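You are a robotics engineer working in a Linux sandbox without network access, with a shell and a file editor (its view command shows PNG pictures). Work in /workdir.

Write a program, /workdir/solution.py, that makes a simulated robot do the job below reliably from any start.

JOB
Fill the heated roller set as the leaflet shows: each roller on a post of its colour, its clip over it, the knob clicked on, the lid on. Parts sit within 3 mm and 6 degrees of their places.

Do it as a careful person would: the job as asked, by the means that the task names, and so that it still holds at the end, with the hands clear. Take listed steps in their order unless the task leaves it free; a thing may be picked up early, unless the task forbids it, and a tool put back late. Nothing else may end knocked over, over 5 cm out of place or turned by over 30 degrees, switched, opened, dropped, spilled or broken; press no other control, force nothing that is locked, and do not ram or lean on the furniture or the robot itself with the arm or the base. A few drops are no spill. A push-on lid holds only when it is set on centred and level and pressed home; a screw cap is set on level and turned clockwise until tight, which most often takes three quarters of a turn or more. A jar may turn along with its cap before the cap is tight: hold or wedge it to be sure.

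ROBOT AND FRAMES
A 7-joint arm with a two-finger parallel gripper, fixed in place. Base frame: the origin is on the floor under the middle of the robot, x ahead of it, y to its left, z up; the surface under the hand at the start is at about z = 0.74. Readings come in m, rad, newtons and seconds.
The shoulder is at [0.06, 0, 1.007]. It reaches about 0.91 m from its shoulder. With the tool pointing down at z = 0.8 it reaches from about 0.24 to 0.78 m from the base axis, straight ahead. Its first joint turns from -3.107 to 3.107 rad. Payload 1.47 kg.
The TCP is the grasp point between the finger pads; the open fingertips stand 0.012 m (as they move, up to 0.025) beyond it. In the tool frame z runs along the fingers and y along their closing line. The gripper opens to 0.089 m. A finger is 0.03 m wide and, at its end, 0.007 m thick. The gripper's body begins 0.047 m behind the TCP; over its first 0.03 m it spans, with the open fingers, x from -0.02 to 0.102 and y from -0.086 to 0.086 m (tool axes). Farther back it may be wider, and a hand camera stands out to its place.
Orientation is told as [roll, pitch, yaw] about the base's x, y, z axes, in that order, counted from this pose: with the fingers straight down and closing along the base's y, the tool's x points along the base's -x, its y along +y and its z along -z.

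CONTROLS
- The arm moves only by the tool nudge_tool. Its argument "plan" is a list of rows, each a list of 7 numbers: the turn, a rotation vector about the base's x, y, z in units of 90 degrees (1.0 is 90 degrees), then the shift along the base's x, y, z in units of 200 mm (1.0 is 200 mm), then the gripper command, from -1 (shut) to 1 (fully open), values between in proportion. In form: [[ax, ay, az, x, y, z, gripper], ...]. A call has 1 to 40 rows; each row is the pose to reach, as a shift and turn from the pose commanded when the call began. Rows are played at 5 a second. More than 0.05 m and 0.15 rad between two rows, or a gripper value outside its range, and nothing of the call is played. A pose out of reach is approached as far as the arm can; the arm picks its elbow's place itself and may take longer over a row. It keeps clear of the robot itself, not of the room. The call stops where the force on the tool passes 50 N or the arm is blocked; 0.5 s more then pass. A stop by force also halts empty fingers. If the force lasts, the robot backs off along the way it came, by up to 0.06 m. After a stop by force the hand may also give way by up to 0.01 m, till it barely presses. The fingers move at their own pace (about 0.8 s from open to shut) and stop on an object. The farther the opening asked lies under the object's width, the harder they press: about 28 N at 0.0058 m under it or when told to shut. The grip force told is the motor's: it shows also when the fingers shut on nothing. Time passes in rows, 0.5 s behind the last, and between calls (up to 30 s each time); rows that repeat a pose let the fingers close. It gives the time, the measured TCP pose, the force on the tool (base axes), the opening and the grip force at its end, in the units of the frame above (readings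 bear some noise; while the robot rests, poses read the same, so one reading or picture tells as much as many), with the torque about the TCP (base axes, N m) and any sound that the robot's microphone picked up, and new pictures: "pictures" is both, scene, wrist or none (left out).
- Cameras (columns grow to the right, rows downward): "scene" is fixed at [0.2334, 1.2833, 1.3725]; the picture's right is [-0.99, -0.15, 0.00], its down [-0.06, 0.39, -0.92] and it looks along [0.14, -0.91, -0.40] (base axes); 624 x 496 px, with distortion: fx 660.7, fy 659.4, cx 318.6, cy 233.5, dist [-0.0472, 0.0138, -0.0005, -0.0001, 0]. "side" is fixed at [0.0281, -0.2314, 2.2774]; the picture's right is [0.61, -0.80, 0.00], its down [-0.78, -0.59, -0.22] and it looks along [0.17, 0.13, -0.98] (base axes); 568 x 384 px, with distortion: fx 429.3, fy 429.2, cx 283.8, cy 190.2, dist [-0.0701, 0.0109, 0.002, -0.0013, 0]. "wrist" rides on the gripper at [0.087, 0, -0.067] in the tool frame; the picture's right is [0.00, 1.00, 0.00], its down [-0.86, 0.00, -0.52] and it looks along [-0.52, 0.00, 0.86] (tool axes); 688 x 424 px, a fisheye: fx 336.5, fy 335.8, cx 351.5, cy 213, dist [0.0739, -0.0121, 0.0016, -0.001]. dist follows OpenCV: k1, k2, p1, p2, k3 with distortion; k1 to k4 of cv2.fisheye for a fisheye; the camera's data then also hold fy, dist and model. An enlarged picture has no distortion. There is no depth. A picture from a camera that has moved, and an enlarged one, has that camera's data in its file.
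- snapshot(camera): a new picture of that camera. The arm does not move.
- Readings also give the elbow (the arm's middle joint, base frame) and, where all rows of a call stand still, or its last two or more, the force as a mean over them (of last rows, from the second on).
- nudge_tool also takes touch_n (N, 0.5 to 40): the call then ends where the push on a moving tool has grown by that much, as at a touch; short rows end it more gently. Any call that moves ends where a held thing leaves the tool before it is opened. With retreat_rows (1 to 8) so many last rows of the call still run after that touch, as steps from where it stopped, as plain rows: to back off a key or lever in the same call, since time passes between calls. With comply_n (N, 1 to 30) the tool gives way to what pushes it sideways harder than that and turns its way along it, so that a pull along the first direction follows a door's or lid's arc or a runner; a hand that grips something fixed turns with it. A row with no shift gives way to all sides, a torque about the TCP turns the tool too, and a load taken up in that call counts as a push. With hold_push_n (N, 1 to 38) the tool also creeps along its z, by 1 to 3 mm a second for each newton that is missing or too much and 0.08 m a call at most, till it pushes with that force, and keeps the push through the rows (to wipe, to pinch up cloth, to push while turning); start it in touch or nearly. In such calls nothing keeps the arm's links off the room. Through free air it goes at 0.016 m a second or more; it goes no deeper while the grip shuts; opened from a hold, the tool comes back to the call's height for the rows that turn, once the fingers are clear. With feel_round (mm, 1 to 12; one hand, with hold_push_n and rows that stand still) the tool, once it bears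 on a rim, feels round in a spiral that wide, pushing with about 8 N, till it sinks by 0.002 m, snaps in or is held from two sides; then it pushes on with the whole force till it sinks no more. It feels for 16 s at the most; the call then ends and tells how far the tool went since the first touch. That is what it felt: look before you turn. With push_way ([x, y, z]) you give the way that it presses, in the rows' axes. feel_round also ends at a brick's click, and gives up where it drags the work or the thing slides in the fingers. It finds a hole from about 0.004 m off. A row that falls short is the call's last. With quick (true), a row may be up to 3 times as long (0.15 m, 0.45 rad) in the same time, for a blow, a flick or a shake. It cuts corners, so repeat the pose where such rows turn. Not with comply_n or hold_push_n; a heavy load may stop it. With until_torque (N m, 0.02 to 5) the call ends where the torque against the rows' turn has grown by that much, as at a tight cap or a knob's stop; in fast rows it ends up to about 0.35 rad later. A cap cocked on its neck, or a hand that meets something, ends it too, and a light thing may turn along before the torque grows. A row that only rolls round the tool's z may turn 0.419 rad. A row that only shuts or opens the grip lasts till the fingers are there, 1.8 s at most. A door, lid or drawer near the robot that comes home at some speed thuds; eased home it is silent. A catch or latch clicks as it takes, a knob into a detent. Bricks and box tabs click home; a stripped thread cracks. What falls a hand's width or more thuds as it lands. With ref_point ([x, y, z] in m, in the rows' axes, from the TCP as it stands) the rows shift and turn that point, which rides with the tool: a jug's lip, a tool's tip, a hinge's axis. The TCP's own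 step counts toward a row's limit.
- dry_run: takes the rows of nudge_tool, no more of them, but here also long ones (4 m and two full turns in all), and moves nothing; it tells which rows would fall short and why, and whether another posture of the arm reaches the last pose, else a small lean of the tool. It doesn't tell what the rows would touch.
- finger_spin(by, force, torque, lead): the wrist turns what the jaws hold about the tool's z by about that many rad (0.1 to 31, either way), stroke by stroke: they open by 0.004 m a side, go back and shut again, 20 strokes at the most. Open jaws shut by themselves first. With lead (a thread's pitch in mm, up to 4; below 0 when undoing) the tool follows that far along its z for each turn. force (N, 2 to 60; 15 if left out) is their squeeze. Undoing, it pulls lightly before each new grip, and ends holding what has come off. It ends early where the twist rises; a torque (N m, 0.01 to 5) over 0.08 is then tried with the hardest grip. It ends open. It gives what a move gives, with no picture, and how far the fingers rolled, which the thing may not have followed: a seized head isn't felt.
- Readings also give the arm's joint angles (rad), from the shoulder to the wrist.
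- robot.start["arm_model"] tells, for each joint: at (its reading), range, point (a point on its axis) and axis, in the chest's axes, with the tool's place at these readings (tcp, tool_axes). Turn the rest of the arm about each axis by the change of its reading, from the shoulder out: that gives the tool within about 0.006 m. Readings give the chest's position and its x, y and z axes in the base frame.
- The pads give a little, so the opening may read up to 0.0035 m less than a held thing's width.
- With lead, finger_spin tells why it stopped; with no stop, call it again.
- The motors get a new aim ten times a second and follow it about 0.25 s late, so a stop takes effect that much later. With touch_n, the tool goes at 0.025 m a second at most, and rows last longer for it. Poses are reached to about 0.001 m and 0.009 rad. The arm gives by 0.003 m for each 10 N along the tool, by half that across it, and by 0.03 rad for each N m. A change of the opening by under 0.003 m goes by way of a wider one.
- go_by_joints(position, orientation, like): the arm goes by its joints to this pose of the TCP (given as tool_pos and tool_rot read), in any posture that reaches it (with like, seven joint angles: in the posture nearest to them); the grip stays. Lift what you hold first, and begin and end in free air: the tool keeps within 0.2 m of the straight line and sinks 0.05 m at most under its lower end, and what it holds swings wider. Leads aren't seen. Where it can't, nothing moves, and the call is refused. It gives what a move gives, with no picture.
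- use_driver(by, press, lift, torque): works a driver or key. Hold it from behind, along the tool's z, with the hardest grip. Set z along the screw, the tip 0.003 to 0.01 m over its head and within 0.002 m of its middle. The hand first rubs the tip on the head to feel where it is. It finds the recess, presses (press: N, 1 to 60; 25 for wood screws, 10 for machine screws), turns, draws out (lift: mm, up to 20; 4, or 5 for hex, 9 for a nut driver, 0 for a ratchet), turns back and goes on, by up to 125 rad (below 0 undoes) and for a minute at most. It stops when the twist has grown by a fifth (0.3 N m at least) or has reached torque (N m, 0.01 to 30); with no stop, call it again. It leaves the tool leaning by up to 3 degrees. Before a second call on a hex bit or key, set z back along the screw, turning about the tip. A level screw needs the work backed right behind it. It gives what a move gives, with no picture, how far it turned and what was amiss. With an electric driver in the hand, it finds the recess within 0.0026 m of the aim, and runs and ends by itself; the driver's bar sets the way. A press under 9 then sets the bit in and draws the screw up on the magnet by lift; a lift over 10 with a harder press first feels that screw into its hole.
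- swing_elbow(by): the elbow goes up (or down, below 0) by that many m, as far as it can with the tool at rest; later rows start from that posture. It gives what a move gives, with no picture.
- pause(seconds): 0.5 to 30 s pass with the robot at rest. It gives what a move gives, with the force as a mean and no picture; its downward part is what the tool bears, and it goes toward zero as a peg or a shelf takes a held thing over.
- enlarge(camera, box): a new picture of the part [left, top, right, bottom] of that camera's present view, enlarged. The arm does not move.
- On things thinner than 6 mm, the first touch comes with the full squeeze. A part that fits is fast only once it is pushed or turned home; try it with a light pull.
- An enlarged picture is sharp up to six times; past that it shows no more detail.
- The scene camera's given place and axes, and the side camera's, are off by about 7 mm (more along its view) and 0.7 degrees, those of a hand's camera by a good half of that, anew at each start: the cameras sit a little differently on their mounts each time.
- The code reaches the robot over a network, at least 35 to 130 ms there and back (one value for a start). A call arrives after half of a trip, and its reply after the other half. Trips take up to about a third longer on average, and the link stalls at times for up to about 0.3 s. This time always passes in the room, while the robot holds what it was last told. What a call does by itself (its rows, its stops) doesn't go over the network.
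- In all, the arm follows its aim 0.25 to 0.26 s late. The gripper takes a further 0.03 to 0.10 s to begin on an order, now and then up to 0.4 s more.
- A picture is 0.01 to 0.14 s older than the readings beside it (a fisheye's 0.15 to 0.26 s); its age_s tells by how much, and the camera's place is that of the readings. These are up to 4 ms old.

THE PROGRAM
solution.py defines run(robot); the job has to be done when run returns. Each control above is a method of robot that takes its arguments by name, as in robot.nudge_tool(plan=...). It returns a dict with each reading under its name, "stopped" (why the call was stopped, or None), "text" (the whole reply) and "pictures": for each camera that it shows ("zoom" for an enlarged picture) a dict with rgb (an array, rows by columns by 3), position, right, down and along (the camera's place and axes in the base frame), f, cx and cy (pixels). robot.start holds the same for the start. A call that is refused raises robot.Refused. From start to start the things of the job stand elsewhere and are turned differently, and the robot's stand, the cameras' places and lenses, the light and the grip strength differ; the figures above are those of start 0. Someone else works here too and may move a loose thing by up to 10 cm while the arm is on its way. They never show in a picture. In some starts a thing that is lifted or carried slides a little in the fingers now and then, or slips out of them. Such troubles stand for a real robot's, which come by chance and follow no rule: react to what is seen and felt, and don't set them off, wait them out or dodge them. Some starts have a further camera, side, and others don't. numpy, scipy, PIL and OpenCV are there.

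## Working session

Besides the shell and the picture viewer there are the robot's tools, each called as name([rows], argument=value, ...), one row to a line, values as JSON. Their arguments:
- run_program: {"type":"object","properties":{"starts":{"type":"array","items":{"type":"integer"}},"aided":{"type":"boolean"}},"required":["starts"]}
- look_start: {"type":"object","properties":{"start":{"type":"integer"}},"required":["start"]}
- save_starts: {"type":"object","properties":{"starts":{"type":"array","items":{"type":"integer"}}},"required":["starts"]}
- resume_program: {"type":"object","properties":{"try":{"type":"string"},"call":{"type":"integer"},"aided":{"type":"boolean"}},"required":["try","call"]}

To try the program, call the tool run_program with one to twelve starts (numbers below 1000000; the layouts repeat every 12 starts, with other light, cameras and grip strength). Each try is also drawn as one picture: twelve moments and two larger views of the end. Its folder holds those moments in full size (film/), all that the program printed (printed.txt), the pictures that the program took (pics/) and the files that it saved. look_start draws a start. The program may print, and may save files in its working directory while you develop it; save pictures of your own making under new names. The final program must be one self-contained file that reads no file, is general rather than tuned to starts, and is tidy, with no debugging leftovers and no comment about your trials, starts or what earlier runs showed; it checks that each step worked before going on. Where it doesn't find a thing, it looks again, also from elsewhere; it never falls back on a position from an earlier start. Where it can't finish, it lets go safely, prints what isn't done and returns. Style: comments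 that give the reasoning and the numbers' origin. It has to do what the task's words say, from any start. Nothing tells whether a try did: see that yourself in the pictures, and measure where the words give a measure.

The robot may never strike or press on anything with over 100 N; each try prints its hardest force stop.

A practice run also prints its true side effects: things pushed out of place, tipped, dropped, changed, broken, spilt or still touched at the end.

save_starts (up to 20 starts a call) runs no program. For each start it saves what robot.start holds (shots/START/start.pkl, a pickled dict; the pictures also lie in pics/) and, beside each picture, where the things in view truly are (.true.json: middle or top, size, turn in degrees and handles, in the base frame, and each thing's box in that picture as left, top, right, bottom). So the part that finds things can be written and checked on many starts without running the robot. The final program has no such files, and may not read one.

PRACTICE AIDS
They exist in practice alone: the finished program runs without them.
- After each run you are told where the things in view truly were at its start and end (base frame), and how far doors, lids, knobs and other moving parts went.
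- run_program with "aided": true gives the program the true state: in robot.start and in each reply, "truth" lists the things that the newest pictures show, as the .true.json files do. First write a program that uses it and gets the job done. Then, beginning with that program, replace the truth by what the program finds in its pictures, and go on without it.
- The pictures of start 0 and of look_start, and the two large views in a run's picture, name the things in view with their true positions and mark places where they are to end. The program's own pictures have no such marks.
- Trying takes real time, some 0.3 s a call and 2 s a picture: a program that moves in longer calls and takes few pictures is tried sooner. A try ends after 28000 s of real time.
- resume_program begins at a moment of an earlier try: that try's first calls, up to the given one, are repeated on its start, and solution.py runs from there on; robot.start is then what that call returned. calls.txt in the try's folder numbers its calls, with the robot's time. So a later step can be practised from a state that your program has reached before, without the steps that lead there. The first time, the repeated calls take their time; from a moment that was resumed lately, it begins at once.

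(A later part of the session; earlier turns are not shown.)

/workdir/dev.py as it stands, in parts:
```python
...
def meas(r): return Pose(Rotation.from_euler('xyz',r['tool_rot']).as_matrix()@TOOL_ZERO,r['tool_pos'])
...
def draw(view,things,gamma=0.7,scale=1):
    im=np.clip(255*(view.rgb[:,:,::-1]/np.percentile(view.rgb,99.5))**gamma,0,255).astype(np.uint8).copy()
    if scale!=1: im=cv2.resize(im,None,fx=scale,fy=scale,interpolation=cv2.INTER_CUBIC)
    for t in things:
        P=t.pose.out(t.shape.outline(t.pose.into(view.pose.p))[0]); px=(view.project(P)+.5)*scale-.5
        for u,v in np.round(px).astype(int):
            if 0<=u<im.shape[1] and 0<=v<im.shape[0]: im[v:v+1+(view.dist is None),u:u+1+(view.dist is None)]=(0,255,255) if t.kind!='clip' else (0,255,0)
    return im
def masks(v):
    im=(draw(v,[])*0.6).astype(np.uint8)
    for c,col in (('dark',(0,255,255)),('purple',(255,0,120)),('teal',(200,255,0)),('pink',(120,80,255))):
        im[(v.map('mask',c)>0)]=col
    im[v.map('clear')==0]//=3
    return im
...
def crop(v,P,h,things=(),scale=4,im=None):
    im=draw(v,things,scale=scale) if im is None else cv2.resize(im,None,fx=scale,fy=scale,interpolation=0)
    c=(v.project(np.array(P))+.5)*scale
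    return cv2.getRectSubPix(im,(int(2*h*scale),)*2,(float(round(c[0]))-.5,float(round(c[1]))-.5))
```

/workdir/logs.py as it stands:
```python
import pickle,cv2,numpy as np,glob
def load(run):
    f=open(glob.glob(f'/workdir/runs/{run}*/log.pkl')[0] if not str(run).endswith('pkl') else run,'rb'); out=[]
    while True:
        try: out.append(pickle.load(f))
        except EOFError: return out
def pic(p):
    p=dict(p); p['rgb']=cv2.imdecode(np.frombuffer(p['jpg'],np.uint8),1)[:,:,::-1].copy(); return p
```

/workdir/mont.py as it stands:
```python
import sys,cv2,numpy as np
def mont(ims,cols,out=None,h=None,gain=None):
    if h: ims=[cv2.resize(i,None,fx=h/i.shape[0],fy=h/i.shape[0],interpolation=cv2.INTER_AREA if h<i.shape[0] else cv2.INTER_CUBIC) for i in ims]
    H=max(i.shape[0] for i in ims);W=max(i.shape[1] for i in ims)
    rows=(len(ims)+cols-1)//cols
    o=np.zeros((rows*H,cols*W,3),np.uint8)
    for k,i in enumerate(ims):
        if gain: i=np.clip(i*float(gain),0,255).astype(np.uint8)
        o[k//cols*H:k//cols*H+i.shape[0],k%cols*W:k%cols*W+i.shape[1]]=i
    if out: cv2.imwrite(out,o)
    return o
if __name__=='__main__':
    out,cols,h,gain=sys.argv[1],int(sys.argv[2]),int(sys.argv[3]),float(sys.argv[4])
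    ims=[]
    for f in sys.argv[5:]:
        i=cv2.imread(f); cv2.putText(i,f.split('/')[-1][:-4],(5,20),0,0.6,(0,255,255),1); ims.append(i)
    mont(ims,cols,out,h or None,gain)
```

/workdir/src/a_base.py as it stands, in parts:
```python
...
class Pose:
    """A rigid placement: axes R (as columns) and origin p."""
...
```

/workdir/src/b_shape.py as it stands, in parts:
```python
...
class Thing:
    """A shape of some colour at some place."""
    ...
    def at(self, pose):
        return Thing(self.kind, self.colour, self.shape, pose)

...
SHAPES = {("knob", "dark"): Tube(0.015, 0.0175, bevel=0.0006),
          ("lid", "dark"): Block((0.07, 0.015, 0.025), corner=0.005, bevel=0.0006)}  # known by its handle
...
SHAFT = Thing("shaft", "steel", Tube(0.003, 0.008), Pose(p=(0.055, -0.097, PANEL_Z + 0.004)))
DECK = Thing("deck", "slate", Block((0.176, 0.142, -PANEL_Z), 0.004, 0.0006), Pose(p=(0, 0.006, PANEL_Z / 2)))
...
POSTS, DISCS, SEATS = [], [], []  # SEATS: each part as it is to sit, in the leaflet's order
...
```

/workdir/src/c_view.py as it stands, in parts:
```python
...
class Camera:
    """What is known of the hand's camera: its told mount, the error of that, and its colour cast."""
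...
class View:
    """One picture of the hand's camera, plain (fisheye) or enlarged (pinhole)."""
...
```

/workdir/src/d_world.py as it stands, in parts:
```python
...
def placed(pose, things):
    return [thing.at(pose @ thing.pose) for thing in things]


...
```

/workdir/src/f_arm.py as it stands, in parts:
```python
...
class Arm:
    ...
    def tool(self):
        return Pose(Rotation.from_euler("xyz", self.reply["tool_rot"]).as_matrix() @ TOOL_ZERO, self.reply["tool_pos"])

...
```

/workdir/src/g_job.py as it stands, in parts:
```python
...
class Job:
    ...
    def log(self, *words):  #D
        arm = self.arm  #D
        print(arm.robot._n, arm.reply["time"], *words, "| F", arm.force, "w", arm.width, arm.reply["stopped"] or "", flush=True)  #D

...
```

View /workdir/runs/010_start7/film.png

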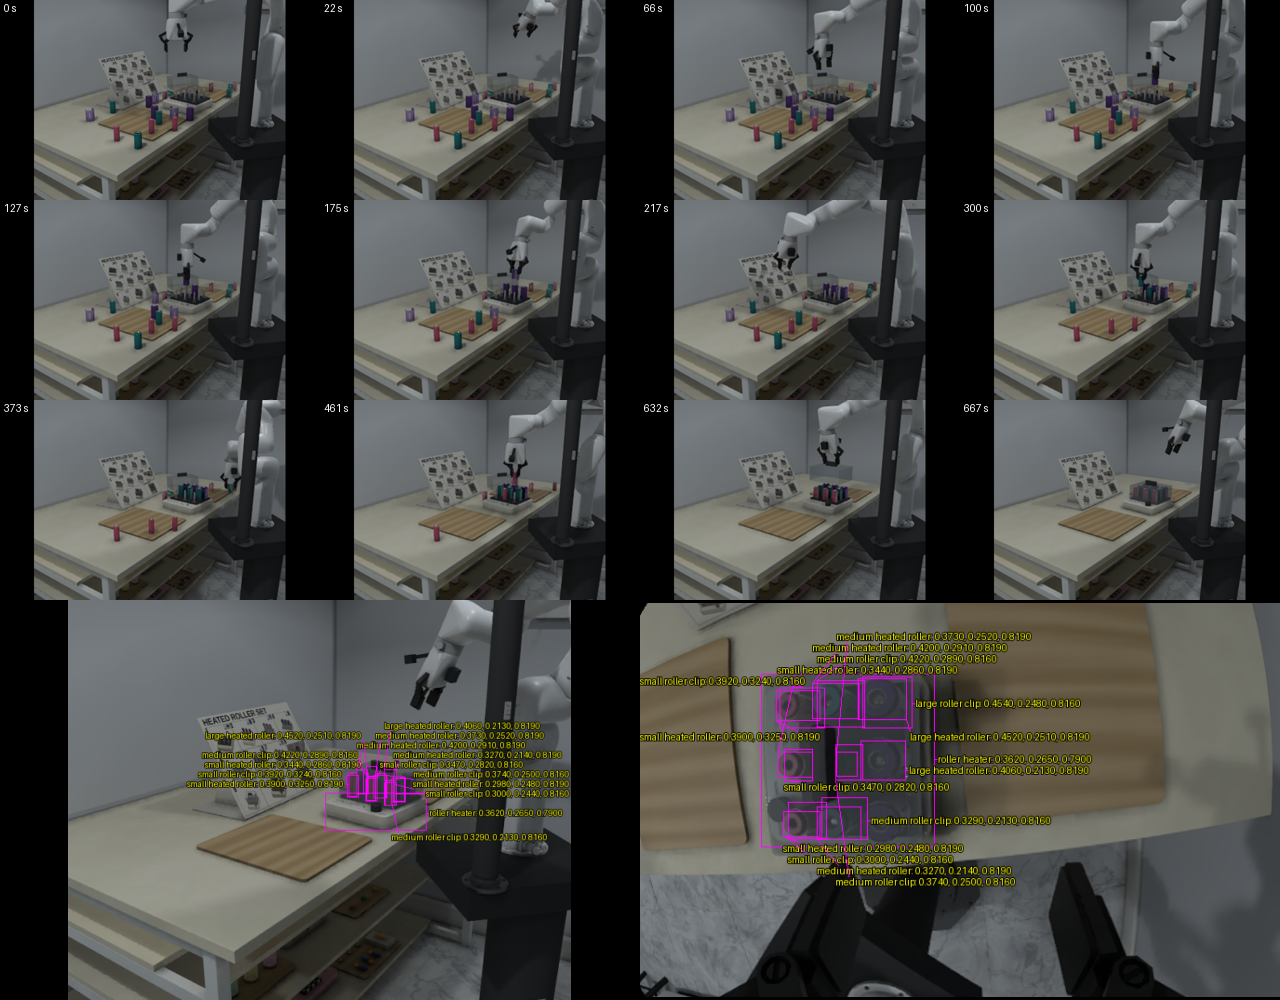

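```bash
cd /workdir && cat > show.sh <<'E'
#!/bin/bash
grep -v '^ *$' runs/$1/printed.txt | grep -v '^[a-z_ ]*[a-z]:\|^joints allow\|^stopped in\|^the tool went' | sed 's/| F.*\] w /w /; s/np.float64//g; s/array//g; s/stopped in row \([0-9]*\): the force on the tool changed.*/TOUCH/' | cut -c1-${2:-170}
E
chmod +x show.sh; ./show.sh 010_start9 | grep -v '  at \| lag \| down \|landing\| via \| shut ' | head -120
```

```text
44 43.6 heater 0.6409583687782288 w 0.0889 
63 79.2 calibrated 7.207014376467077e-05 [ 0.43084269 -0.15574583  0.78771723] -92.826657331482 [ 0.00201311  0.00104924 -0.0105725 ] [-0.00344556 -0.00219643 -0.00610959
   saw purple clip [0.2753 0.2063 0.7611] 90 0.89 3
   saw purple roller [0.6141 0.1691 0.7793] 0 0.87 3
   saw purple roller [0.4254 0.072  0.7786] 0 0.86 2
   saw purple roller [0.4861 0.2831 0.78  ] 0 0.83 1
   saw purple clip [0.3833 0.3264 0.7705] 0 0.61 2
   saw purple clip [0.4341 0.189  0.7773] 0 0.48 1
   saw teal roller [ 0.6062 -0.1201  0.7719] 0 0.91 3
   saw teal roller [0.7239 0.1982 0.7721] 0 0.9 2
   saw teal roller [0.4495 0.3471 0.7712] 0 0.83 1
   saw teal clip [ 0.4787 -0.3446  0.7778] 0 0.8 3
   saw teal clip [ 0.4553 -0.5098  0.7774] 0 0.8 2
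   saw teal clip [ 0.4429 -0.4347  0.7785] 0 0.79 1
   saw pink roller [0.4231 0.265  0.7799] 0 0.94 3
   saw pink roller [ 0.3305 -0.0124  0.7722] 0 0.94 2
   saw pink clip [ 0.4752 -0.6796  0.7694] 0 0.84 3
   saw pink roller [0.2633 0.0499 0.7725] 0 0.83 1
   saw pink clip [ 0.2987 -0.655   0.7702] 0 0.81 2
   saw pink clip [ 0.3842 -0.436   0.7787] 0 0.72 1
   saw lid [ 0.5966 -0.4878  0.8388] 1 0.72 1
   saw knob [ 0.2707 -0.5303  0.7491] 0 0.8 1
   saw knob [ 0.4924 -0.1876  0.7883] 7 0.34 0
63 79.2 PICK purple roller [0.425 0.072 0.779] tilt 0 hand 0 cost 0.25 0.052 w 0.0889 
68 98.5 look purple roller [0.4256 0.0718 0.7772] [ 0.2 -0.2 -1.4] [ 0.  -0.   0.3] 0.1 w 0.0522 
68 98.5 search [0.42539425 0.07198068 0.77855185] w 0.0522 
   saw purple roller [0.4024 0.1408 0.7781] 0 0.86 1
82 114.4 PICK purple roller [0.402 0.141 0.778] tilt 0 hand 0 cost 0.25 0.052 w 0.0888 
87 123.3 look purple roller [0.4028 0.1421 0.7801] [0.4 1.2 2. ] [-0.  -0.   0.7] 0.81 w 0.0521 
95 133.6 in hand [-0.43 -0.41  0.5 ] [ 0.1 -1.3 -0.6] 0.76 w 0.0361 
   heater [-0.16  0.2  -0.  ] -0.1 0.82
104 142.5 PICK purple roller [0.614 0.169 0.779] tilt 0 hand 0 cost 0.35 0.052 w 0.0417 
109 149.1 look purple roller [0.6137 0.1692 0.777 ] [-0.5  0.  -2.2] [-0.   0.  -6.4] 0.93 w 0.0516 
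117 157.8 in hand [ 0.33 -0.28 -1.54] [0.1 0.  0.1] 0.79 w 0.0358 
   heater [-0.64  1.45 -0.  ] 0.6 0.86
126 167.0 PICK purple roller [0.486 0.283 0.78 ] tilt 0 hand 0 cost 0.37 0.052 w 0.0418 
131 171.8 look purple roller [0.4858 0.2833 0.7785] [-0.3  0.2 -1.5] [-0.   0.  -3.3] 0.87 w 0.0516 
141 184.7 in hand [ 0.1  -0.41  0.1 ] [ 0.  -0.4  0.2] 0.78 w 0.0361 
   heater [ 0.39 -2.15 -0.  ] 0.1 0.95
150 193.6 PICK purple clip [0.383 0.326 0.771] tilt 0 hand 15 cost 1.19 0.0572 w 0.0421 
155 201.2 look purple clip [0.3836 0.3276 0.77  ] [ 0.3  1.2 -0.5] [ 0. -0. -0.] 0.8 w 0.0567 
165 214.4 in hand [-0.07 -0.42  0.9 ] [-0.   0.4  0.7] 0.77 w 0.0413 
   heater [ 0.88  0.43 -0.  ] -3.9 0.79
174 223.6 PICK purple clip [0.434 0.189 0.777] tilt 0 hand 15 cost 2.11 0.0572 w 0.0473 
179 230.2 look purple clip [0.4333 0.1893 0.7789] [-0.8  0.3  1.6] [ 0. -0.  0.] 0.77 w 0.0571 
187 241.8 in hand [-0.17 -0.53  2.06] [0.  0.2 0.2] 0.69 w 0.0411 
   heater [-0.34  0.36  0.  ] -2.2 0.76
196 251.3 PICK purple clip [0.275 0.206 0.761] tilt 90 hand 30 cost 4.41 0.0572 w 0.0471 
203 258.8 look purple clip [0.2758 0.2087 0.7609] [ 0.4  2.4 -0.1] [-0.1 -1.2  0.5] 0.71 w 0.0571 
215 275.6 in hand [-0.12 -0.63  0.79] [ 0.1 -0.5 -0. ] 0.83 w 0.0411 
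   heater [-0.63 -0.41 -0.  ] -5.7 0.7
224 284.9 PICK teal roller [ 0.606 -0.12   0.772] tilt 0 hand 0 cost 0.33 0.046 w 0.047 
229 294.7 gone teal clip w 0.047 
229 294.7 search [ 0.45534975 -0.50982535  0.77741074] w 0.047 
   saw teal clip [ 0.4553 -0.5102  0.7776] 0 0.75 1
242 308.3 PICK teal roller [ 0.606 -0.12   0.772] tilt 0 hand 0 cost 0.26 0.046 w 0.0883 
245 315.4 gone teal clip w 0.0883 
245 315.4 search [ 0.4552633  -0.51018469  0.77761064] w 0.0883 
   saw teal clip [ 0.4554 -0.5101  0.7777] 0 0.76 1
258 327.0 PICK teal roller [ 0.606 -0.12   0.772] tilt 0 hand 0 cost 0.26 0.046 w 0.0883 
261 334.4 gone teal clip w 0.0883 
261 334.4 search [ 0.45535073 -0.51012705  0.77767813] w 0.0883 
   saw teal clip [ 0.4553 -0.51    0.7772] 0 0.74 1
274 348.2 PICK teal roller [ 0.606 -0.12   0.772] tilt 0 hand 0 cost 0.26 0.046 w 0.0883 
277 355.1 gone teal clip w 0.0883 
277 355.1 search [ 0.4553281  -0.51004824  0.77719822] w 0.0883 
   saw teal clip [ 0.4552 -0.5102  0.7776] 0 0.74 1
290 366.7 PICK teal roller [ 0.606 -0.12   0.772] tilt 0 hand 0 cost 0.26 0.046 w 0.0883 
293 373.7 gone teal clip w 0.0883 
293 373.7 search [ 0.45524213 -0.51015877  0.77764395] w 0.0883 
   saw teal clip [ 0.4553 -0.5101  0.7776] 0 0.77 1
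306 385.3 PICK teal roller [ 0.606 -0.12   0.772] tilt 0 hand 0 cost 0.26 0.046 w 0.0883 
309 392.0 gone teal clip w 0.0883 
309 392.0 search [ 0.4553123  -0.51011354  0.77761518] w 0.0883 
   saw teal clip [ 0.4553 -0.51    0.7776] 0 0.74 1
322 403.6 PICK teal roller [ 0.606 -0.12   0.772] tilt 0 hand 0 cost 0.26 0.046 w 0.0883 
325 410.8 gone teal clip w 0.0883 
325 410.8 search [ 0.45533859 -0.50999383  0.77759659] w 0.0883 
   saw teal clip [ 0.4553 -0.51    0.7775] 0 0.75 1
338 424.0 PICK teal roller [ 0.606 -0.12   0.772] tilt 0 hand 0 cost 0.26 0.046 w 0.0883 
341 431.3 gone teal clip w 0.0883 
341 431.3 search [ 0.45533606 -0.50996932  0.77752141] w 0.0883 
   saw teal clip [ 0.4552 -0.51    0.7775] 0 0.75 1
354 445.3 PICK teal roller [ 0.606 -0.12   0.772] tilt 0 hand 0 cost 0.26 0.046 w 0.0883 
357 452.5 gone teal clip w 0.0883 
357 452.5 search [ 0.45524776 -0.51002703  0.77748625] w 0.0883 
   saw teal clip [ 0.4552 -0.5102  0.7777] 0 0.75 1
370 465.0 PICK teal roller [ 0.606 -0.12   0.772] tilt 0 hand 0 cost 0.26 0.046 w 0.0883 
373 472.0 gone teal clip w 0.0883 
373 472.0 search [ 0.45517673 -0.51018082  0.77770933] w 0.0883 
   saw teal clip [ 0.4554 -0.51    0.7775] 0 0.74 1
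386 483.8 PICK teal roller [ 0.606 -0.12   0.772] tilt 0 hand 0 cost 0.26 0.046 w 0.0883 
389 491.6 gone teal clip w 0.0883 
389 491.6 search [ 0.4554184  -0.50996842  0.77745652] w 0.0883 
   saw teal clip [ 0.4553 -0.5103  0.7773] 0 0.76 1
402 505.4 PICK teal roller [ 0.606 -0.12   0.772] tilt 0 hand 0 cost 0.26 0.046 w 0.0883 
405 512.9 gone teal clip w 0.0883 
405 512.9 search [ 0.45528904 -0.51030733  0.77729282] w 0.0883 
   saw teal clip [ 0.4554 -0.5099  0.7776] 0 0.76 1
418 526.8 PICK teal roller [ 0.606 -0.12   0.772] tilt 0 hand 0 cost 0.26 0.046 w 0.0883 
421 533.4 gone teal clip w 0.0883 
421 533.4 search [ 0.45542447 -0.50989379  0.77755839] w 0.0883 
   saw teal clip [ 0.4553 -0.5101  0.7778] 0 0.74 1
434 546.8 PICK teal roller [ 0.606 -0.12   0.772] tilt 0 hand 0 cost 0.26 0.046 w 0.0883 
437 553.7 gone teal clip w 0.0883 
437 553.7 search [ 0.45527738 -0.51011308  0.77777468] w 0.0883 
   saw teal clip [ 0.4552 -0.5101  0.7769] 0 0.75 1
450 567.0 PICK teal roller [ 0.606 -0.12   0.772] tilt 0 hand 0 cost 0.26 0.046 w 0.0883 
453 573.7 gone teal clip w 0.0883 
453 573.7 search [ 0.45524601 -0.51005017  0.77685575] w 0.0883 
   saw teal clip [ 0.4553 -0.5101  0.7776] 0 0.75 1
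466 588.3 PICK teal roller [ 0.606 -0.12   0.772] tilt 0 hand 0 cost 0.26 0.046 w 0.0883 
469 595.7 gone teal clip w 0.0883 
469 595.7 search [ 0.45533824 -0.51006915  0.77764017] w 0.0883 
   saw teal clip [ 0.4553 -0.5101  0.7777] 0 0.74 1
482 609.5 PICK teal roller [ 0.606 -0.12   0.772] tilt 0 hand 0 cost 0.26 0.046 w 0.0883 
485 617.1 gone teal clip w 0.0883 
485 617.1 search [ 0.45531305 -0.51014543  0.77770447] w 0.0883 
   saw teal clip [ 0.4553 -0.5102  0.7776] 0 0.75 1
498 629.4 PICK teal roller [ 0.606 -0.12   0.772] tilt 0 hand 0 cost 0.26 0.046 w 0.0883 
```

```bash
cd /workdir && ./show.sh 010_start4 | grep -v '  at \| lag \| down \|landing\| via \| shut ' | head -130
```

```text
42 41.0 heater 0.7934173345565796 w 0.0888 
61 74.5 calibrated 0.0001266212469759817 [0.51027854 0.32555395 0.78771185] 42.01293336799729 [ 0.00382618 -0.00329641  0.00604292] [ 0.00090167  0.00089767 -0.0020238 ] 
   saw purple roller [0.3346 0.5668 0.7798] 0 0.81 3
   saw purple roller [0.369  0.6424 0.7794] 0 0.79 2
   saw purple roller [0.2771 0.5223 0.7794] 0 0.78 1
   saw purple clip [0.474  0.6761 0.7684] 0 0.71 3
   saw purple clip [0.4037 0.4398 0.7776] 0 0.67 2
   saw purple clip [0.5962 0.4668 0.7694] 0 0.66 1
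   saw teal roller [0.5486 0.5076 0.7727] 0 0.91 3
   saw teal roller [0.1077 0.5825 0.7713] 0 0.78 2
   saw teal clip [0.6701 0.1103 0.7773] 0 0.78 3
   saw teal roller [0.1968 0.5971 0.7794] 0 0.76 1
   saw teal clip [0.7148 0.1763 0.7771] 0 0.7 2
   saw teal clip [0.4804 0.1415 0.77  ] 0 0.68 1
   saw pink roller [0.3902 0.2162 0.7726] 0 0.95 3
   saw pink roller [0.2675 0.3696 0.7805] 0 0.93 2
   saw pink roller [0.2121 0.6591 0.7718] 0 0.89 1
   saw pink clip [ 0.8257 -0.1484  0.7692] 0 0.83 3
   saw pink clip [ 0.9081 -0.0603  0.7683] 0 0.82 2
   saw pink clip [0.6213 0.1538 0.7775] 0 0.76 1
   saw lid [0.8696 0.1085 0.839 ] 1 0.65 1
   saw lid [-0.154  -0.8152  0.818 ] 2 0.31 0
   saw knob [ 0.6685 -0.0581  0.7482] 0 0.8 1
61 74.5 PICK purple roller [0.335 0.567 0.78 ] tilt 0 hand 0 cost 0.17 0.052 w 0.0888 
66 93.3 look purple roller [0.3344 0.5668 0.778 ] [-0.2 -0.  -1.8] [ 0.   0.  11.6] 0.84 w 0.052 
74 102.3 in hand [-0.82 -0.27 -1.02] [ 0.1 -1.  -0.3] 0.69 w 0.0345 
   heater [-0.95 -0.6  -0.  ] -0.2 1.0
83 111.5 PICK purple roller [0.277 0.522 0.779] tilt 0 hand 0 cost 0.24 0.052 w 0.0402 
88 116.6 look purple roller [0.2769 0.5223 0.7774] [-0.2 -0.  -2. ] [-0.   0.  -2.4] 0.1 w 0.0521 
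88 116.6 search [0.27713349 0.52231912 0.77942028] w 0.0521 
   saw purple roller [0.2908 0.4468 0.7791] 0 0.87 1
102 130.7 PICK purple roller [0.291 0.447 0.779] tilt 0 hand 0 cost 0.25 0.052 w 0.0888 
107 136.4 look purple roller [0.2912 0.4474 0.7793] [0.4 0.6 0.2] [-0.  -0.  -0.4] 0.84 w 0.0519 
115 145.8 in hand [ 1.06 -0.17 -1.3 ] [ 0.  -4.9  0.1] 0.76 w 0.0352 
   heater [ 0.95  0.72 -0.  ] 1.2 0.86
124 156.2 PICK purple roller [0.369 0.642 0.779] tilt 0 hand 15 cost 0.49 0.052 w 0.0411 
127 159.0 gone teal clip w 0.0411 
127 159.0 search [0.48040932 0.1415303  0.76996068] w 0.0411 
   saw teal clip [0.4804 0.1416 0.7695] 0 0.72 1
142 173.4 PICK purple roller [0.369 0.642 0.779] tilt 0 hand 15 cost 0.53 0.052 w 0.089 
149 182.6 look purple roller [0.3697 0.6431 0.7794] [ 0.6  0.7 -0. ] [-0.  -0.  -2.7] 0.82 w 0.0519 
157 192.5 in hand [-0.66 -0.41  0.22] [ 0.  -0.8  0.7] 0.69 w 0.0348 
   heater [-0.27  0.06 -0.  ] -0.3 0.98
166 201.6 PICK purple clip [0.404 0.44  0.778] tilt 0 hand 15 cost 1.08 0.0572 w 0.0409 
171 207.6 look purple clip [0.4048 0.4395 0.7766] [ 1.1 -0.3 -1. ] [0.  0.  0.2] 0.61 w 0.0568 
179 217.2 in hand [-0.4  -0.25 -1.05] [ 0.9 -1.  -2. ] 0.7 w 0.0412 
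   heater [-0.64 -0.11  0.  ] 1.9 0.99
188 226.6 PICK purple clip [0.596 0.467 0.769] tilt 0 hand 15 cost 2.76 0.0572 w 0.0474 
193 231.8 look purple clip [0.5965 0.4659 0.7676] [ 0.3 -1.  -1.8] [-0. -0.  0.] 0.47 w 0.0571 
201 243.2 in hand [-2.39 -0.15 -2.11] [-0.1 -0.4  2.1] 0.8 w 0.0414 
   heater [-0.02  0.04  0.  ] -6.0 0.85
210 252.4 PICK purple clip [0.474 0.676 0.768] tilt 0 hand 30 cost 4.95 0.0572 w 0.0471 
215 258.6 look purple clip [0.4741 0.6753 0.7669] [ 0.1 -0.7 -1.6] [-0.   0.   0.3] 0.26 w 0.0571 
215 258.6 search [0.47398459 0.67605915 0.76843016] w 0.0571 
   saw purple clip [0.4741 0.6765 0.7686] 0 0.58 1
229 272.0 PICK purple clip [0.474 0.677 0.769] tilt 0 hand 30 cost 4.93 0.0572 w 0.0888 
234 277.9 look purple clip [0.4742 0.6751 0.7671] [ 0.1 -1.4 -1.5] [-0.  -0.   0.4] 0.25 w 0.0568 
234 277.9 search [0.47406234 0.67653637 0.76859412] w 0.0568 
   saw purple clip [0.474  0.6764 0.7688] 0 0.58 1
248 291.1 PICK purple clip [0.474 0.676 0.769] tilt 0 hand 30 cost 4.93 0.0572 w 0.0889 
253 297.1 look purple clip [0.4744 0.6758 0.7689] [ 0.4 -0.5  0.2] [ 0.  -0.   0.5] 0.28 w 0.0572 
253 297.1 search [0.47399996 0.6763521  0.76875036] w 0.0572 
   saw purple clip [0.4741 0.6764 0.7685] 0 0.56 1
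267 310.2 PICK purple clip [0.474 0.676 0.769] tilt 0 hand 30 cost 4.93 0.0572 w 0.0888 
272 316.1 look purple clip [0.4741 0.6759 0.7678] [-0.1 -0.6 -0.8] [-0.  -0.  -0.1] 0.27 w 0.0568 
272 316.1 search [0.47414577 0.67644588 0.76853596] w 0.0568 
   saw purple clip [0.4741 0.6765 0.7679] 0 0.58 1
286 329.7 PICK purple clip [0.474 0.676 0.768] tilt 0 hand 30 cost 4.93 0.0572 w 0.0888 
291 335.7 look purple clip [0.4744 0.6759 0.7686] [ 0.3 -0.6  0.7] [ 0.  -0.   0.1] 0.27 w 0.0566 
291 335.7 search [0.47412668 0.67649885 0.76793095] w 0.0566 
   saw purple clip [0.4741 0.6766 0.7682] 0 0.55 1
305 350.4 PICK purple clip [0.474 0.677 0.768] tilt 0 hand 30 cost 4.93 0.0572 w 0.089 
310 356.9 look purple clip [0.4747 0.676  0.7698] [ 0.7 -0.5  1.6] [ 0.  -0.   0.1] 0.29 w 0.0567 
310 356.9 search [0.47407032 0.67655687 0.76818728] w 0.0567 
   saw purple clip [0.474  0.6765 0.7684] 0 0.55 1
324 370.9 PICK teal roller [0.197 0.597 0.779] tilt 0 hand 0 cost 0.27 0.046 w 0.0889 
329 379.7 look teal roller [0.1965 0.5979 0.7787] [-0.4  0.7 -0.7] [-0.  0.  4.] 0.93 w 0.046 
337 390.8 in hand [-0.58 -0.35 -0.05] [ 0.1 -0.6  0.1] 0.83 w 0.0295 
   heater [-0.28  0.31  0.  ] -0.6 0.8
346 400.4 PICK teal roller [0.108 0.582 0.771] tilt 0 hand 0 cost 0.37 0.046 w 0.0359 
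351 407.8 look teal roller [0.1062 0.5824 0.772 ] [-1.5 -0.1  0.7] [-0.  -0.   1.4] 0.77 w 0.0456 
359 418.1 in hand [-0.34 -0.26  1.08] [ 0.  -1.1  0.1] 0.78 w 0.0298 
   heater [0.16 0.27 0.  ] -2.4 0.8
368 427.9 PICK teal roller [0.549 0.508 0.773] tilt 0 hand 15 cost 0.51 0.046 w 0.0356 
373 432.2 look teal roller [0.5482 0.5079 0.7695] [-0.4  0.3 -3.2] [-0.  -0.   3.6] 0.91 w 0.0455 
381 442.0 in hand [ 2.31 -0.19 -2.75] [ 0.  -2.3  0.3] 0.76 w 0.03 
   heater [ 0.82 -0.65  0.  ] 1.6 0.58
390 451.0 PICK teal clip [0.67  0.11  0.777] tilt 0 hand 0 cost 1.06 0.051199999999999996 w 0.0363 
395 455.7 look teal clip [0.6705 0.1118 0.7781] [0.4 1.5 0.8] [-0.  -0.   2.2] 0.78 w 0.0511 
403 467.5 in hand [ 2.15 -0.23  0.41] [ 0.1  3.5 -0.9] 0.73 w 0.0352 
   heater [-1.06  0.46 -0.  ] -1.8 0.82
412 476.8 PICK teal clip [0.715 0.176 0.777] tilt 0 hand 0 cost 1.14 0.051199999999999996 w 0.0413 
417 483.2 look teal clip [0.7163 0.1753 0.7769] [ 1.5 -1.  -0.2] [ 0.   0.  -0.6] 0.83 w 0.0512 
425 494.4 in hand [-1.16 -0.28  0.48] [ 0.1 -0.   0.8] 0.76 w 0.0351 
   heater [1.06 0.38 0.  ] 7.3 0.59
434 503.7 PICK teal clip [0.48  0.142 0.769] tilt 0 hand 0 cost 1.34 0.051199999999999996 w 0.0411 
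439 508.3 look teal clip [0.4801 0.1421 0.7687] [-0.3  0.5 -0.8] [-0.  -0.  -0.7] 0.93 w 0.051 
447 517.4 in hand [ 0.92 -0.4  -0.07] [ 0.1 -0.  -0.2] 0.87 w 0.0351 
   heater [-0.16  0.22  0.  ] -10.5 0.58
451 524.9   felt [-0.51 -0.44 -0.25] time: 524.9
454 527.4 PICK pink roller [0.39  0.216 0.773] tilt 0 hand 0 cost 0.24 0.04 w 0.041 
459 533.6 look pink roller [0.3897 0.2168 0.7712] [-0.5  0.6 -1.5] [-0.  -0.   8.2] 0.87 w 0.0403 
467 542.6 in hand [ 0.07 -0.18  0.32] [ 0.  -0.7 -0.1] 0.81 w 0.0236 
   heater [-1.12 -0.21 -0.  ] -1.1 0.52
476 552.0 PICK pink roller [0.267 0.37  0.78 ] tilt 0 hand 0 cost 0.34 0.04 w 0.0297 
481 557.3 look pink roller [0.2661 0.3709 0.7811] [-1.4  1.3  0.6] [ 0.  -0.  -1.6] 0.72 w 0.0396 
489 565.6 in hand [-0.56 -0.17  1.66] [ 0.  -1.3 -0. ] 0.84 w 0.024 
   heater [ 1.7  -0.05  0.  ] -1.3 0.48
498 574.3 PICK pink roller [0.212 0.659 0.772] tilt 0 hand 0 cost 0.37 0.04 w 0.0302 
503 580.8 look pink roller [0.2123 0.6589 0.7696] [ 0.1 -0.2 -2.2] [-0.  -0.  -0.1] 0.95 w 0.0401 
511 591.2 in hand [-0.15 -0.22 -0.71] [ 0.1 -0.2 -0. ] 0.77 w 0.0233 
   heater [-0.36  0.21  0.  ] -3.0 0.54
520 601.2 PICK pink clip [0.621 0.154 0.778] tilt 0 hand 0 cost 1.02 0.045200000000000004 w 0.0289 
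525 605.9 look pink clip [0.6223 0.1546 0.7778] [1.  0.7 0.2] [-0.   0.   2.1] 0.86 w 0.0453 
533 617.4 in hand [ 0.46 -0.21  0.67] [-0.   0.7 -0.9] 0.69 w 0.0292 
   heater [-0.81  0.18  0.  ] 7.9 0.69
542 627.5 PICK pink clip [ 0.826 -0.148  0.769] tilt 0 hand 30 cost 1.68 0.045200000000000004 w 0.0354 
547 634.4 look pink clip [ 0.8265 -0.1485  0.7699] [ 0.8 -0.1  0.8] [-0.   0.   0.1] 0.89 w 0.0454 
555 644.7 in hand [-0.78 -0.35  0.  ] [-0.   0.3  0.4] 0.83 w 0.0293 
   heater [-0.14 -0.11  0.  ] -1.9 0.46
564 654.3 PICK pink clip [ 0.908 -0.06   0.768] tilt 0 hand 45 cost 5.28 0.0372 w 0.0352 
571 662.1 look pink clip [ 0.9082 -0.0616  0.7692] [ 0.1 -1.3  0.8] [ 0.  0. -1.] 0.59 w 0.0374 
581 675.2 in hand [-0.01 -0.29 -1.01] [ 0.  -0.8  0.3] 0.83 w 0.0294 
   heater [-0.05 -0.76  0.  ] -0.1 0.53
590 684.8 PICK knob [ 0.668 -0.058  0.748] tilt 0 hand 0 cost 1.63 0.046 w 0.0354 
597 692.0 look knob [ 0.6689 -0.0584  0.7499] [ 0.5 -0.3  1.7] [-0.   0.  -4.5] 0.76 w 0.0462 
605 702.2 in hand [ 16.31   0.1  -10.92] [  0.  -10.7   0.3] 0.6 w 0.0296 
   heater [1.92 0.23 0.  ] -7.7 0.5
610 719.6   felt [ 3.64 -6.62 11.21] time: 719.6
613 723.9 PICK lid [0.87  0.109 0.839] tilt 1 hand 46 cost 4.25 0.08600000000000001 w 0.0357 
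```

```bash
cd /workdir && cat >> dev.py <<'E'
def rundata(run):
    """camera, heater, list of (n,name,kw,reply,view) and notes"""
    L=logs.load(glob.glob(f'/workdir/runs/{run}/log.pkl')[0]); st=L[0][3]
    cam=Camera(st['pictures']['wrist'],meas(st)); V=[]; N=[]; H=None
    for n,name,kw,r,dt in L[1:]:
        if name=='note':
            if kw=='cal': cam.gain=r[0]; cam.error=Pose(r[1],r[2]); H=Pose(r[3],r[4])
            N.append((n,kw,r,len(V))); continue
        if 'grip_width' in r: w=r['grip_width']
        for c,p in r.get('pictures',{}).items():
            v=View(logs.pic(p),cam,w); v.n=n; v.truth=r.get('truth'); V.append(v)
    return L,cam,H,V,N
def label(im,s): cv2.putText(im,str(s),(4,18),0,0.55,(0,0,255),2); return im
E
cat > u1.py <<'E'
from dev import *
run=sys.argv[1]; L,cam,H,V,N=rundata(run); ims=[]
for n,k,r,i in N:
    if k!='held': continue
    kind,col,R,p,R0,p0,HR,Hp,filled=r; v=V[i-1]
    t=Thing(kind,col,SHAPES[kind,col],v.tool@Pose(R,p)); Hh=Pose(HR,Hp)
    ims.append(label(draw(v,[t]+placed(Hh,[DECK,SHAFT]+[SEATS[j] for j in filled])),n))
print(ims[0].shape)
a,b=int(sys.argv[2]),int(sys.argv[3])
mont(ims[a:b],3,'v/a.png',h=600)
E
export OMP_NUM_THREADS=1 OPENBLAS_NUM_THREADS=1; python u1.py 010_start7 11 20
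```

```text
(688, 688, 3)
```

View /workdir/v/a.png

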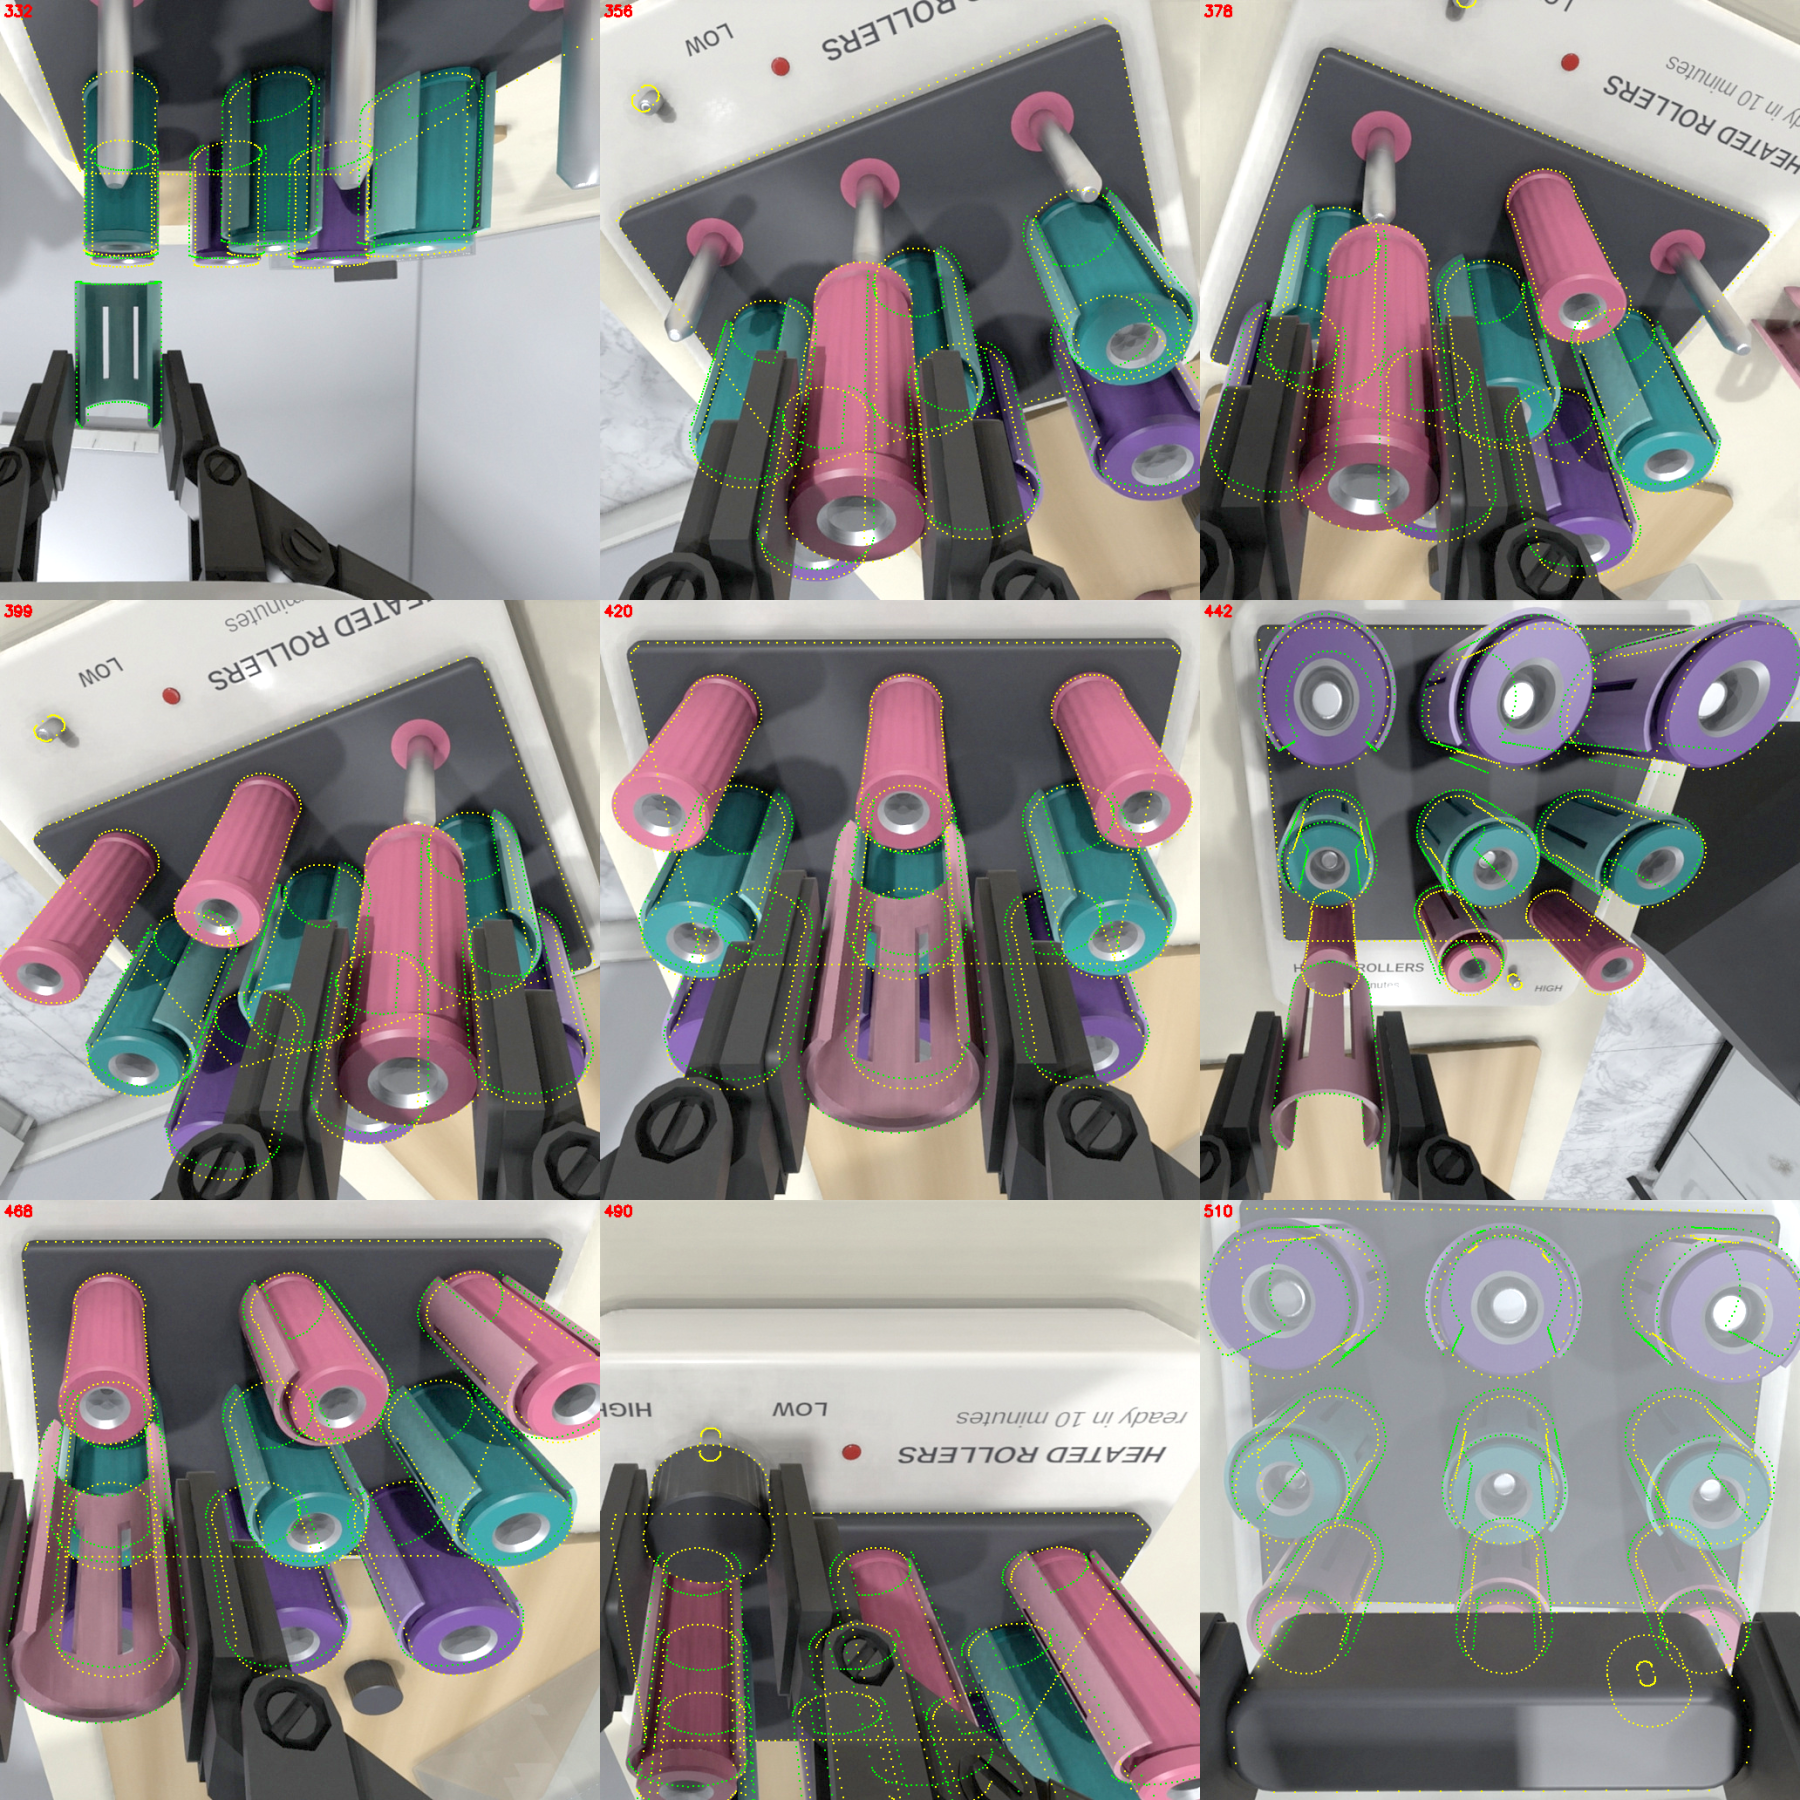

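```bash
cd /workdir && cat > u2.py <<'E'
from dev import *
run=sys.argv[1]; L,cam,H,V,N=rundata(run); ims=[]
want=[int(a) for a in sys.argv[2:]]
for n,k,r,i in N:
    if n not in want: continue
    if k=='look':
        kind,col,R,p,R0,p0=r; t=Thing(kind,col,SHAPES[kind,col],Pose(R,p))
        ims+= [label(crop(V[i-2],p,70,[t]),n), draw(V[i-1],[t]), masks(V[i-1])]
    if k=='held':
        kind,col,R,p,R0,p0,HR,Hp,filled=r; v=V[i-1]
        t=Thing(kind,col,SHAPES[kind,col],v.tool@Pose(R,p)); Hh=Pose(HR,Hp)
        ims+=[label(draw(v,[t]),n), draw(v,[t.at(v.tool@Pose(R0,p0))]), draw(V[i],[])]
mont(ims,3,'v/a.png',h=520)
E
export OMP_NUM_THREADS=1 OPENBLAS_NUM_THREADS=1; python u2.py 010_start4 115 215 605;  ./show.sh 010_start4 | tail -28; ./show.sh 010_start9 | tail -42
```

```text
607 704.1   at [ 1.36  0.85 18.93] [-0.05, 0.12, 0.03]  w 0.0296 
608 704.9   at [ 2.09  1.03 18.8 ] [-0.06, 0.14, 0.02]  w 0.0296 
609 705.8   at [ 2.73  1.59 12.75] [-0.03, 0.19, 0.09]  w 0.0296 
610 719.6   felt [ 3.64 -6.62 11.21] time: 719.6
613 723.9 PICK lid [0.87  0.109 0.839] tilt 1 hand 46 cost 4.25 0.08600000000000001 w 0.0357 
618 728.4 look lid [0.869  0.1089 0.8371] [-0.6  0.4 -2. ] [ 1.1 -0.9 -0.1] 0.88 w 0.0852 
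620 731.5 down [ 0.4 -0.3  0.2] [-0.7  0.9  0. ] w 0.0852 
621 733.2 shut [ 0.1 -0.1  0.1] 0.07 28.2 w 0.0699 
622 734.9 landing ((0.65), ([0.   , 0.006, 0.083]), ([0.508, 0.332, 0.871])) w 0.0699 
622 734.9 via [ 0.17  0.2  -0.    1.51  0.37  1.41 -1.64] w 0.0699 
626 741.1 LOST w 0.0 
626 741.1 search [0.5132 0.3249 0.9918] w 0.0 
   saw lid [0.7501 0.1445 0.8377] 3 0.74 1
639 757.1 PICK lid [0.75  0.145 0.838] tilt 3 hand 13 cost 1.47 0.031 w 0.0888 
644 763.0 look lid [0.7492 0.1445 0.8354] [-0.9 -0.  -2.3] [-2.2  3.8  1.5] 0.81 w 0.0312 
646 765.6 down [ 1.2  1.  -0.3] [0.2 0.  0. ] w 0.0312 
647 767.5 shut [0.7 0.7 0.1] 0.015 28.0 w 0.0176 
648 770.0 landing ((0.12), ([0.   , 0.006, 0.083]), ([0.508, 0.332, 0.871])) w 0.0162 
652 774.3 in hand [-0.66  0.12 -0.33] [-0.  -0.3  0.4] 0.34 w 0.0162 
   heater [-1.43 -1.24  0.  ] 8.7 0.26
653 775.4 lag [-0.38 -0.14 -0.  ] [4. 1. 2.] w 0.0162 
654 776.2   at [-0.56  0.6  72.54] [-0.02, 0.03, -0.02]  w 0.0162 
655 777.0   at [-0.1   0.32 67.1 ] [-0.17, 0.45, 0.06]  w 0.0162 
656 778.7   at [ 0.74 -0.7  35.74] [0.02, -0.01, 0.02]  w 0.0162 
657 780.5   at [0.07 0.32 7.7 ] [-0.27, 0.09, -0.04]  w 0.0162 
658 781.4   at [-0.79 -1.27 -2.98] [-0.03, -0.07, 0.05]  w 0.0162 
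661 783.3 via [ 0.59 -0.3   0.    1.85  0.    1.6  -0.15] w 0.0223 
real 1003.1130750179291                                                                                                                                                   
979 1161.7   felt [-1.38 -0.04  2.16] time: 1161.7
982 1164.1 PICK pink clip [ 0.475 -0.68   0.769] tilt 0 hand 30 cost 2.36 0.045200000000000004 w 0.035 
987 1171.3 look pink clip [ 0.4758 -0.6801  0.7704] [ 0.7 -0.4  1. ] [ 0.  0. -3.] 0.85 w 0.0456 
989 1175.8 down [-1.5  1.6 -2.4] [ 0.5 -0.5  0. ] w 0.0457 
990 1176.8 shut [-1.9  1.6 -2.5] 0.0292 27.9 w 0.0298 
991 1178.5 landing ((1.47), ([-0.06 , -0.045,  0.028]), ([ 0.388, -0.094,  0.816])) w 0.0298 
995 1184.7 in hand [-0.34 -0.5  -0.21] [ 0.  -0.  -0.2] 0.76 w 0.0298 
   heater [-0.13 -0.85  0.  ] 5.6 0.57
996 1185.6 lag [ 0.02 -0.66 -0.  ] [ 5. -1. -2.] w 0.0298 
997 1186.4   at [-0.4  -0.24 64.44] [0.01, 0.01, 0.0]  w 0.0298 
998 1187.3   at [-1.000e-02  1.000e-02  5.604e+01] [0.0, -0.04, -0.01]  w 0.0298 
999 1188.9   at [ 0.79  0.59 31.69] [0.11, 0.07, -0.02]  w 0.0298 
1000 1190.5   at [0.93 0.1  3.78] [0.02, 0.01, 0.04]  w 0.0298 
1001 1191.6   at [0.93 0.3  2.88] [0.03, 0.03, 0.02]  w 0.0298 TOUCH
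1004 1193.9 PICK knob [ 0.271 -0.53   0.749] tilt 0 hand 0 cost 1.61 0.046 w 0.036 
1011 1201.1 look knob [ 0.27   -0.5299  0.7473] [-0.6  0.4 -1.8] [ 0.  -0.   3.3] 0.87 w 0.0457 
1013 1203.3 down [-0.5  0.2 -0.5] [ 0.8 -0.6  0. ] w 0.0457 
1014 1204.5 shut [-0.7  0.2 -0.8] 0.03 27.8 w 0.0297 
1015 1206.2 landing ((0.94), ([ 0.055  , -0.097  ,  0.00125]), ([ 0.331, -0.207,  0.789])) w 0.0297 
1019 1210.2 in hand [-0.48 -0.35 -0.47] [ 0.  -0.1  0.2] 0.53 w 0.0297 
   heater [ 0.54 -1.02  0.  ] 4.8 0.71
1020 1211.2 lag [ 0.09 -0.   -0.  ] [ 1. -2.  0.] w 0.0297 
1021 1212.0   at [ 0.52 -0.44  9.98] [-0.01, 0.0, 0.02]  w 0.0297 
1022 1213.0   at [ 1.22 -0.43  7.88] [0.01, 0.0, -0.01]  w 0.0297 TOUCH
1023 1218.7   felt [ 0.4   3.23 -2.21] time: 1218.7
1026 1221.4 PICK lid [ 0.597 -0.488  0.839] tilt 1 hand 29 cost 2.18 0.031 w 0.0357 
1031 1228.0 look lid [ 0.5967 -0.4863  0.8353] [ 0.1  1.5 -3.4] [6.2 0.7 0. ] 0.84 w 0.0306 
1033 1230.4 down [ 0.3 -1.7 -0.1] [-0.6  0.8 -0. ] w 0.0306 
1034 1231.8 shut [ 0.6 -2.1  0.7] 0.015 28.4 w 0.0178 
1035 1233.7 landing ((0.32), ([0.   , 0.006, 0.083]), ([ 0.435, -0.156,  0.871])) w 0.0162 
1039 1237.7 in hand [ 0.95 -0.02 -7.44] [ 0.1 24.2 -0.7] 0.8 w 0.0157 
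   heater [-0.69  0.87  0.  ] 0.7 0.13
1040 1239.4 lag [-0.53 -0.59 -0.  ] [12. -9.  2.] w 0.0157 
1041 1240.2   at [ 0.13 -0.93 74.34] [0.56, -0.15, 0.07]  w 0.0157 
1042 1241.0   at [-1.48 -1.39 63.3 ] [0.01, 0.02, -0.02]  w 0.0157 
1043 1242.8   at [-0.77 -1.69 32.21] [0.03, -0.02, 0.03]  w 0.0157 
1044 1244.6   at [-0.87 -1.27  3.42] [0.22, -0.05, -0.09]  w 0.0157 
1045 1245.7   at [-0.63 -1.16  3.11] [0.11, 0.07, -0.07]  w 0.0157 TOUCH
1046 1262.6   felt [-0.91  1.46  2.79] time: 1262.6
1049 1264.8 via [-0.52 -0.3   0.    1.85  0.    1.6  -1.97] w 0.0222 
1051 1267.7 via [ 0.04 -0.3   0.    1.85  0.    1.6   0.54] w 0.0222 
real 1566.30956697464                                                                                                                                                     
```

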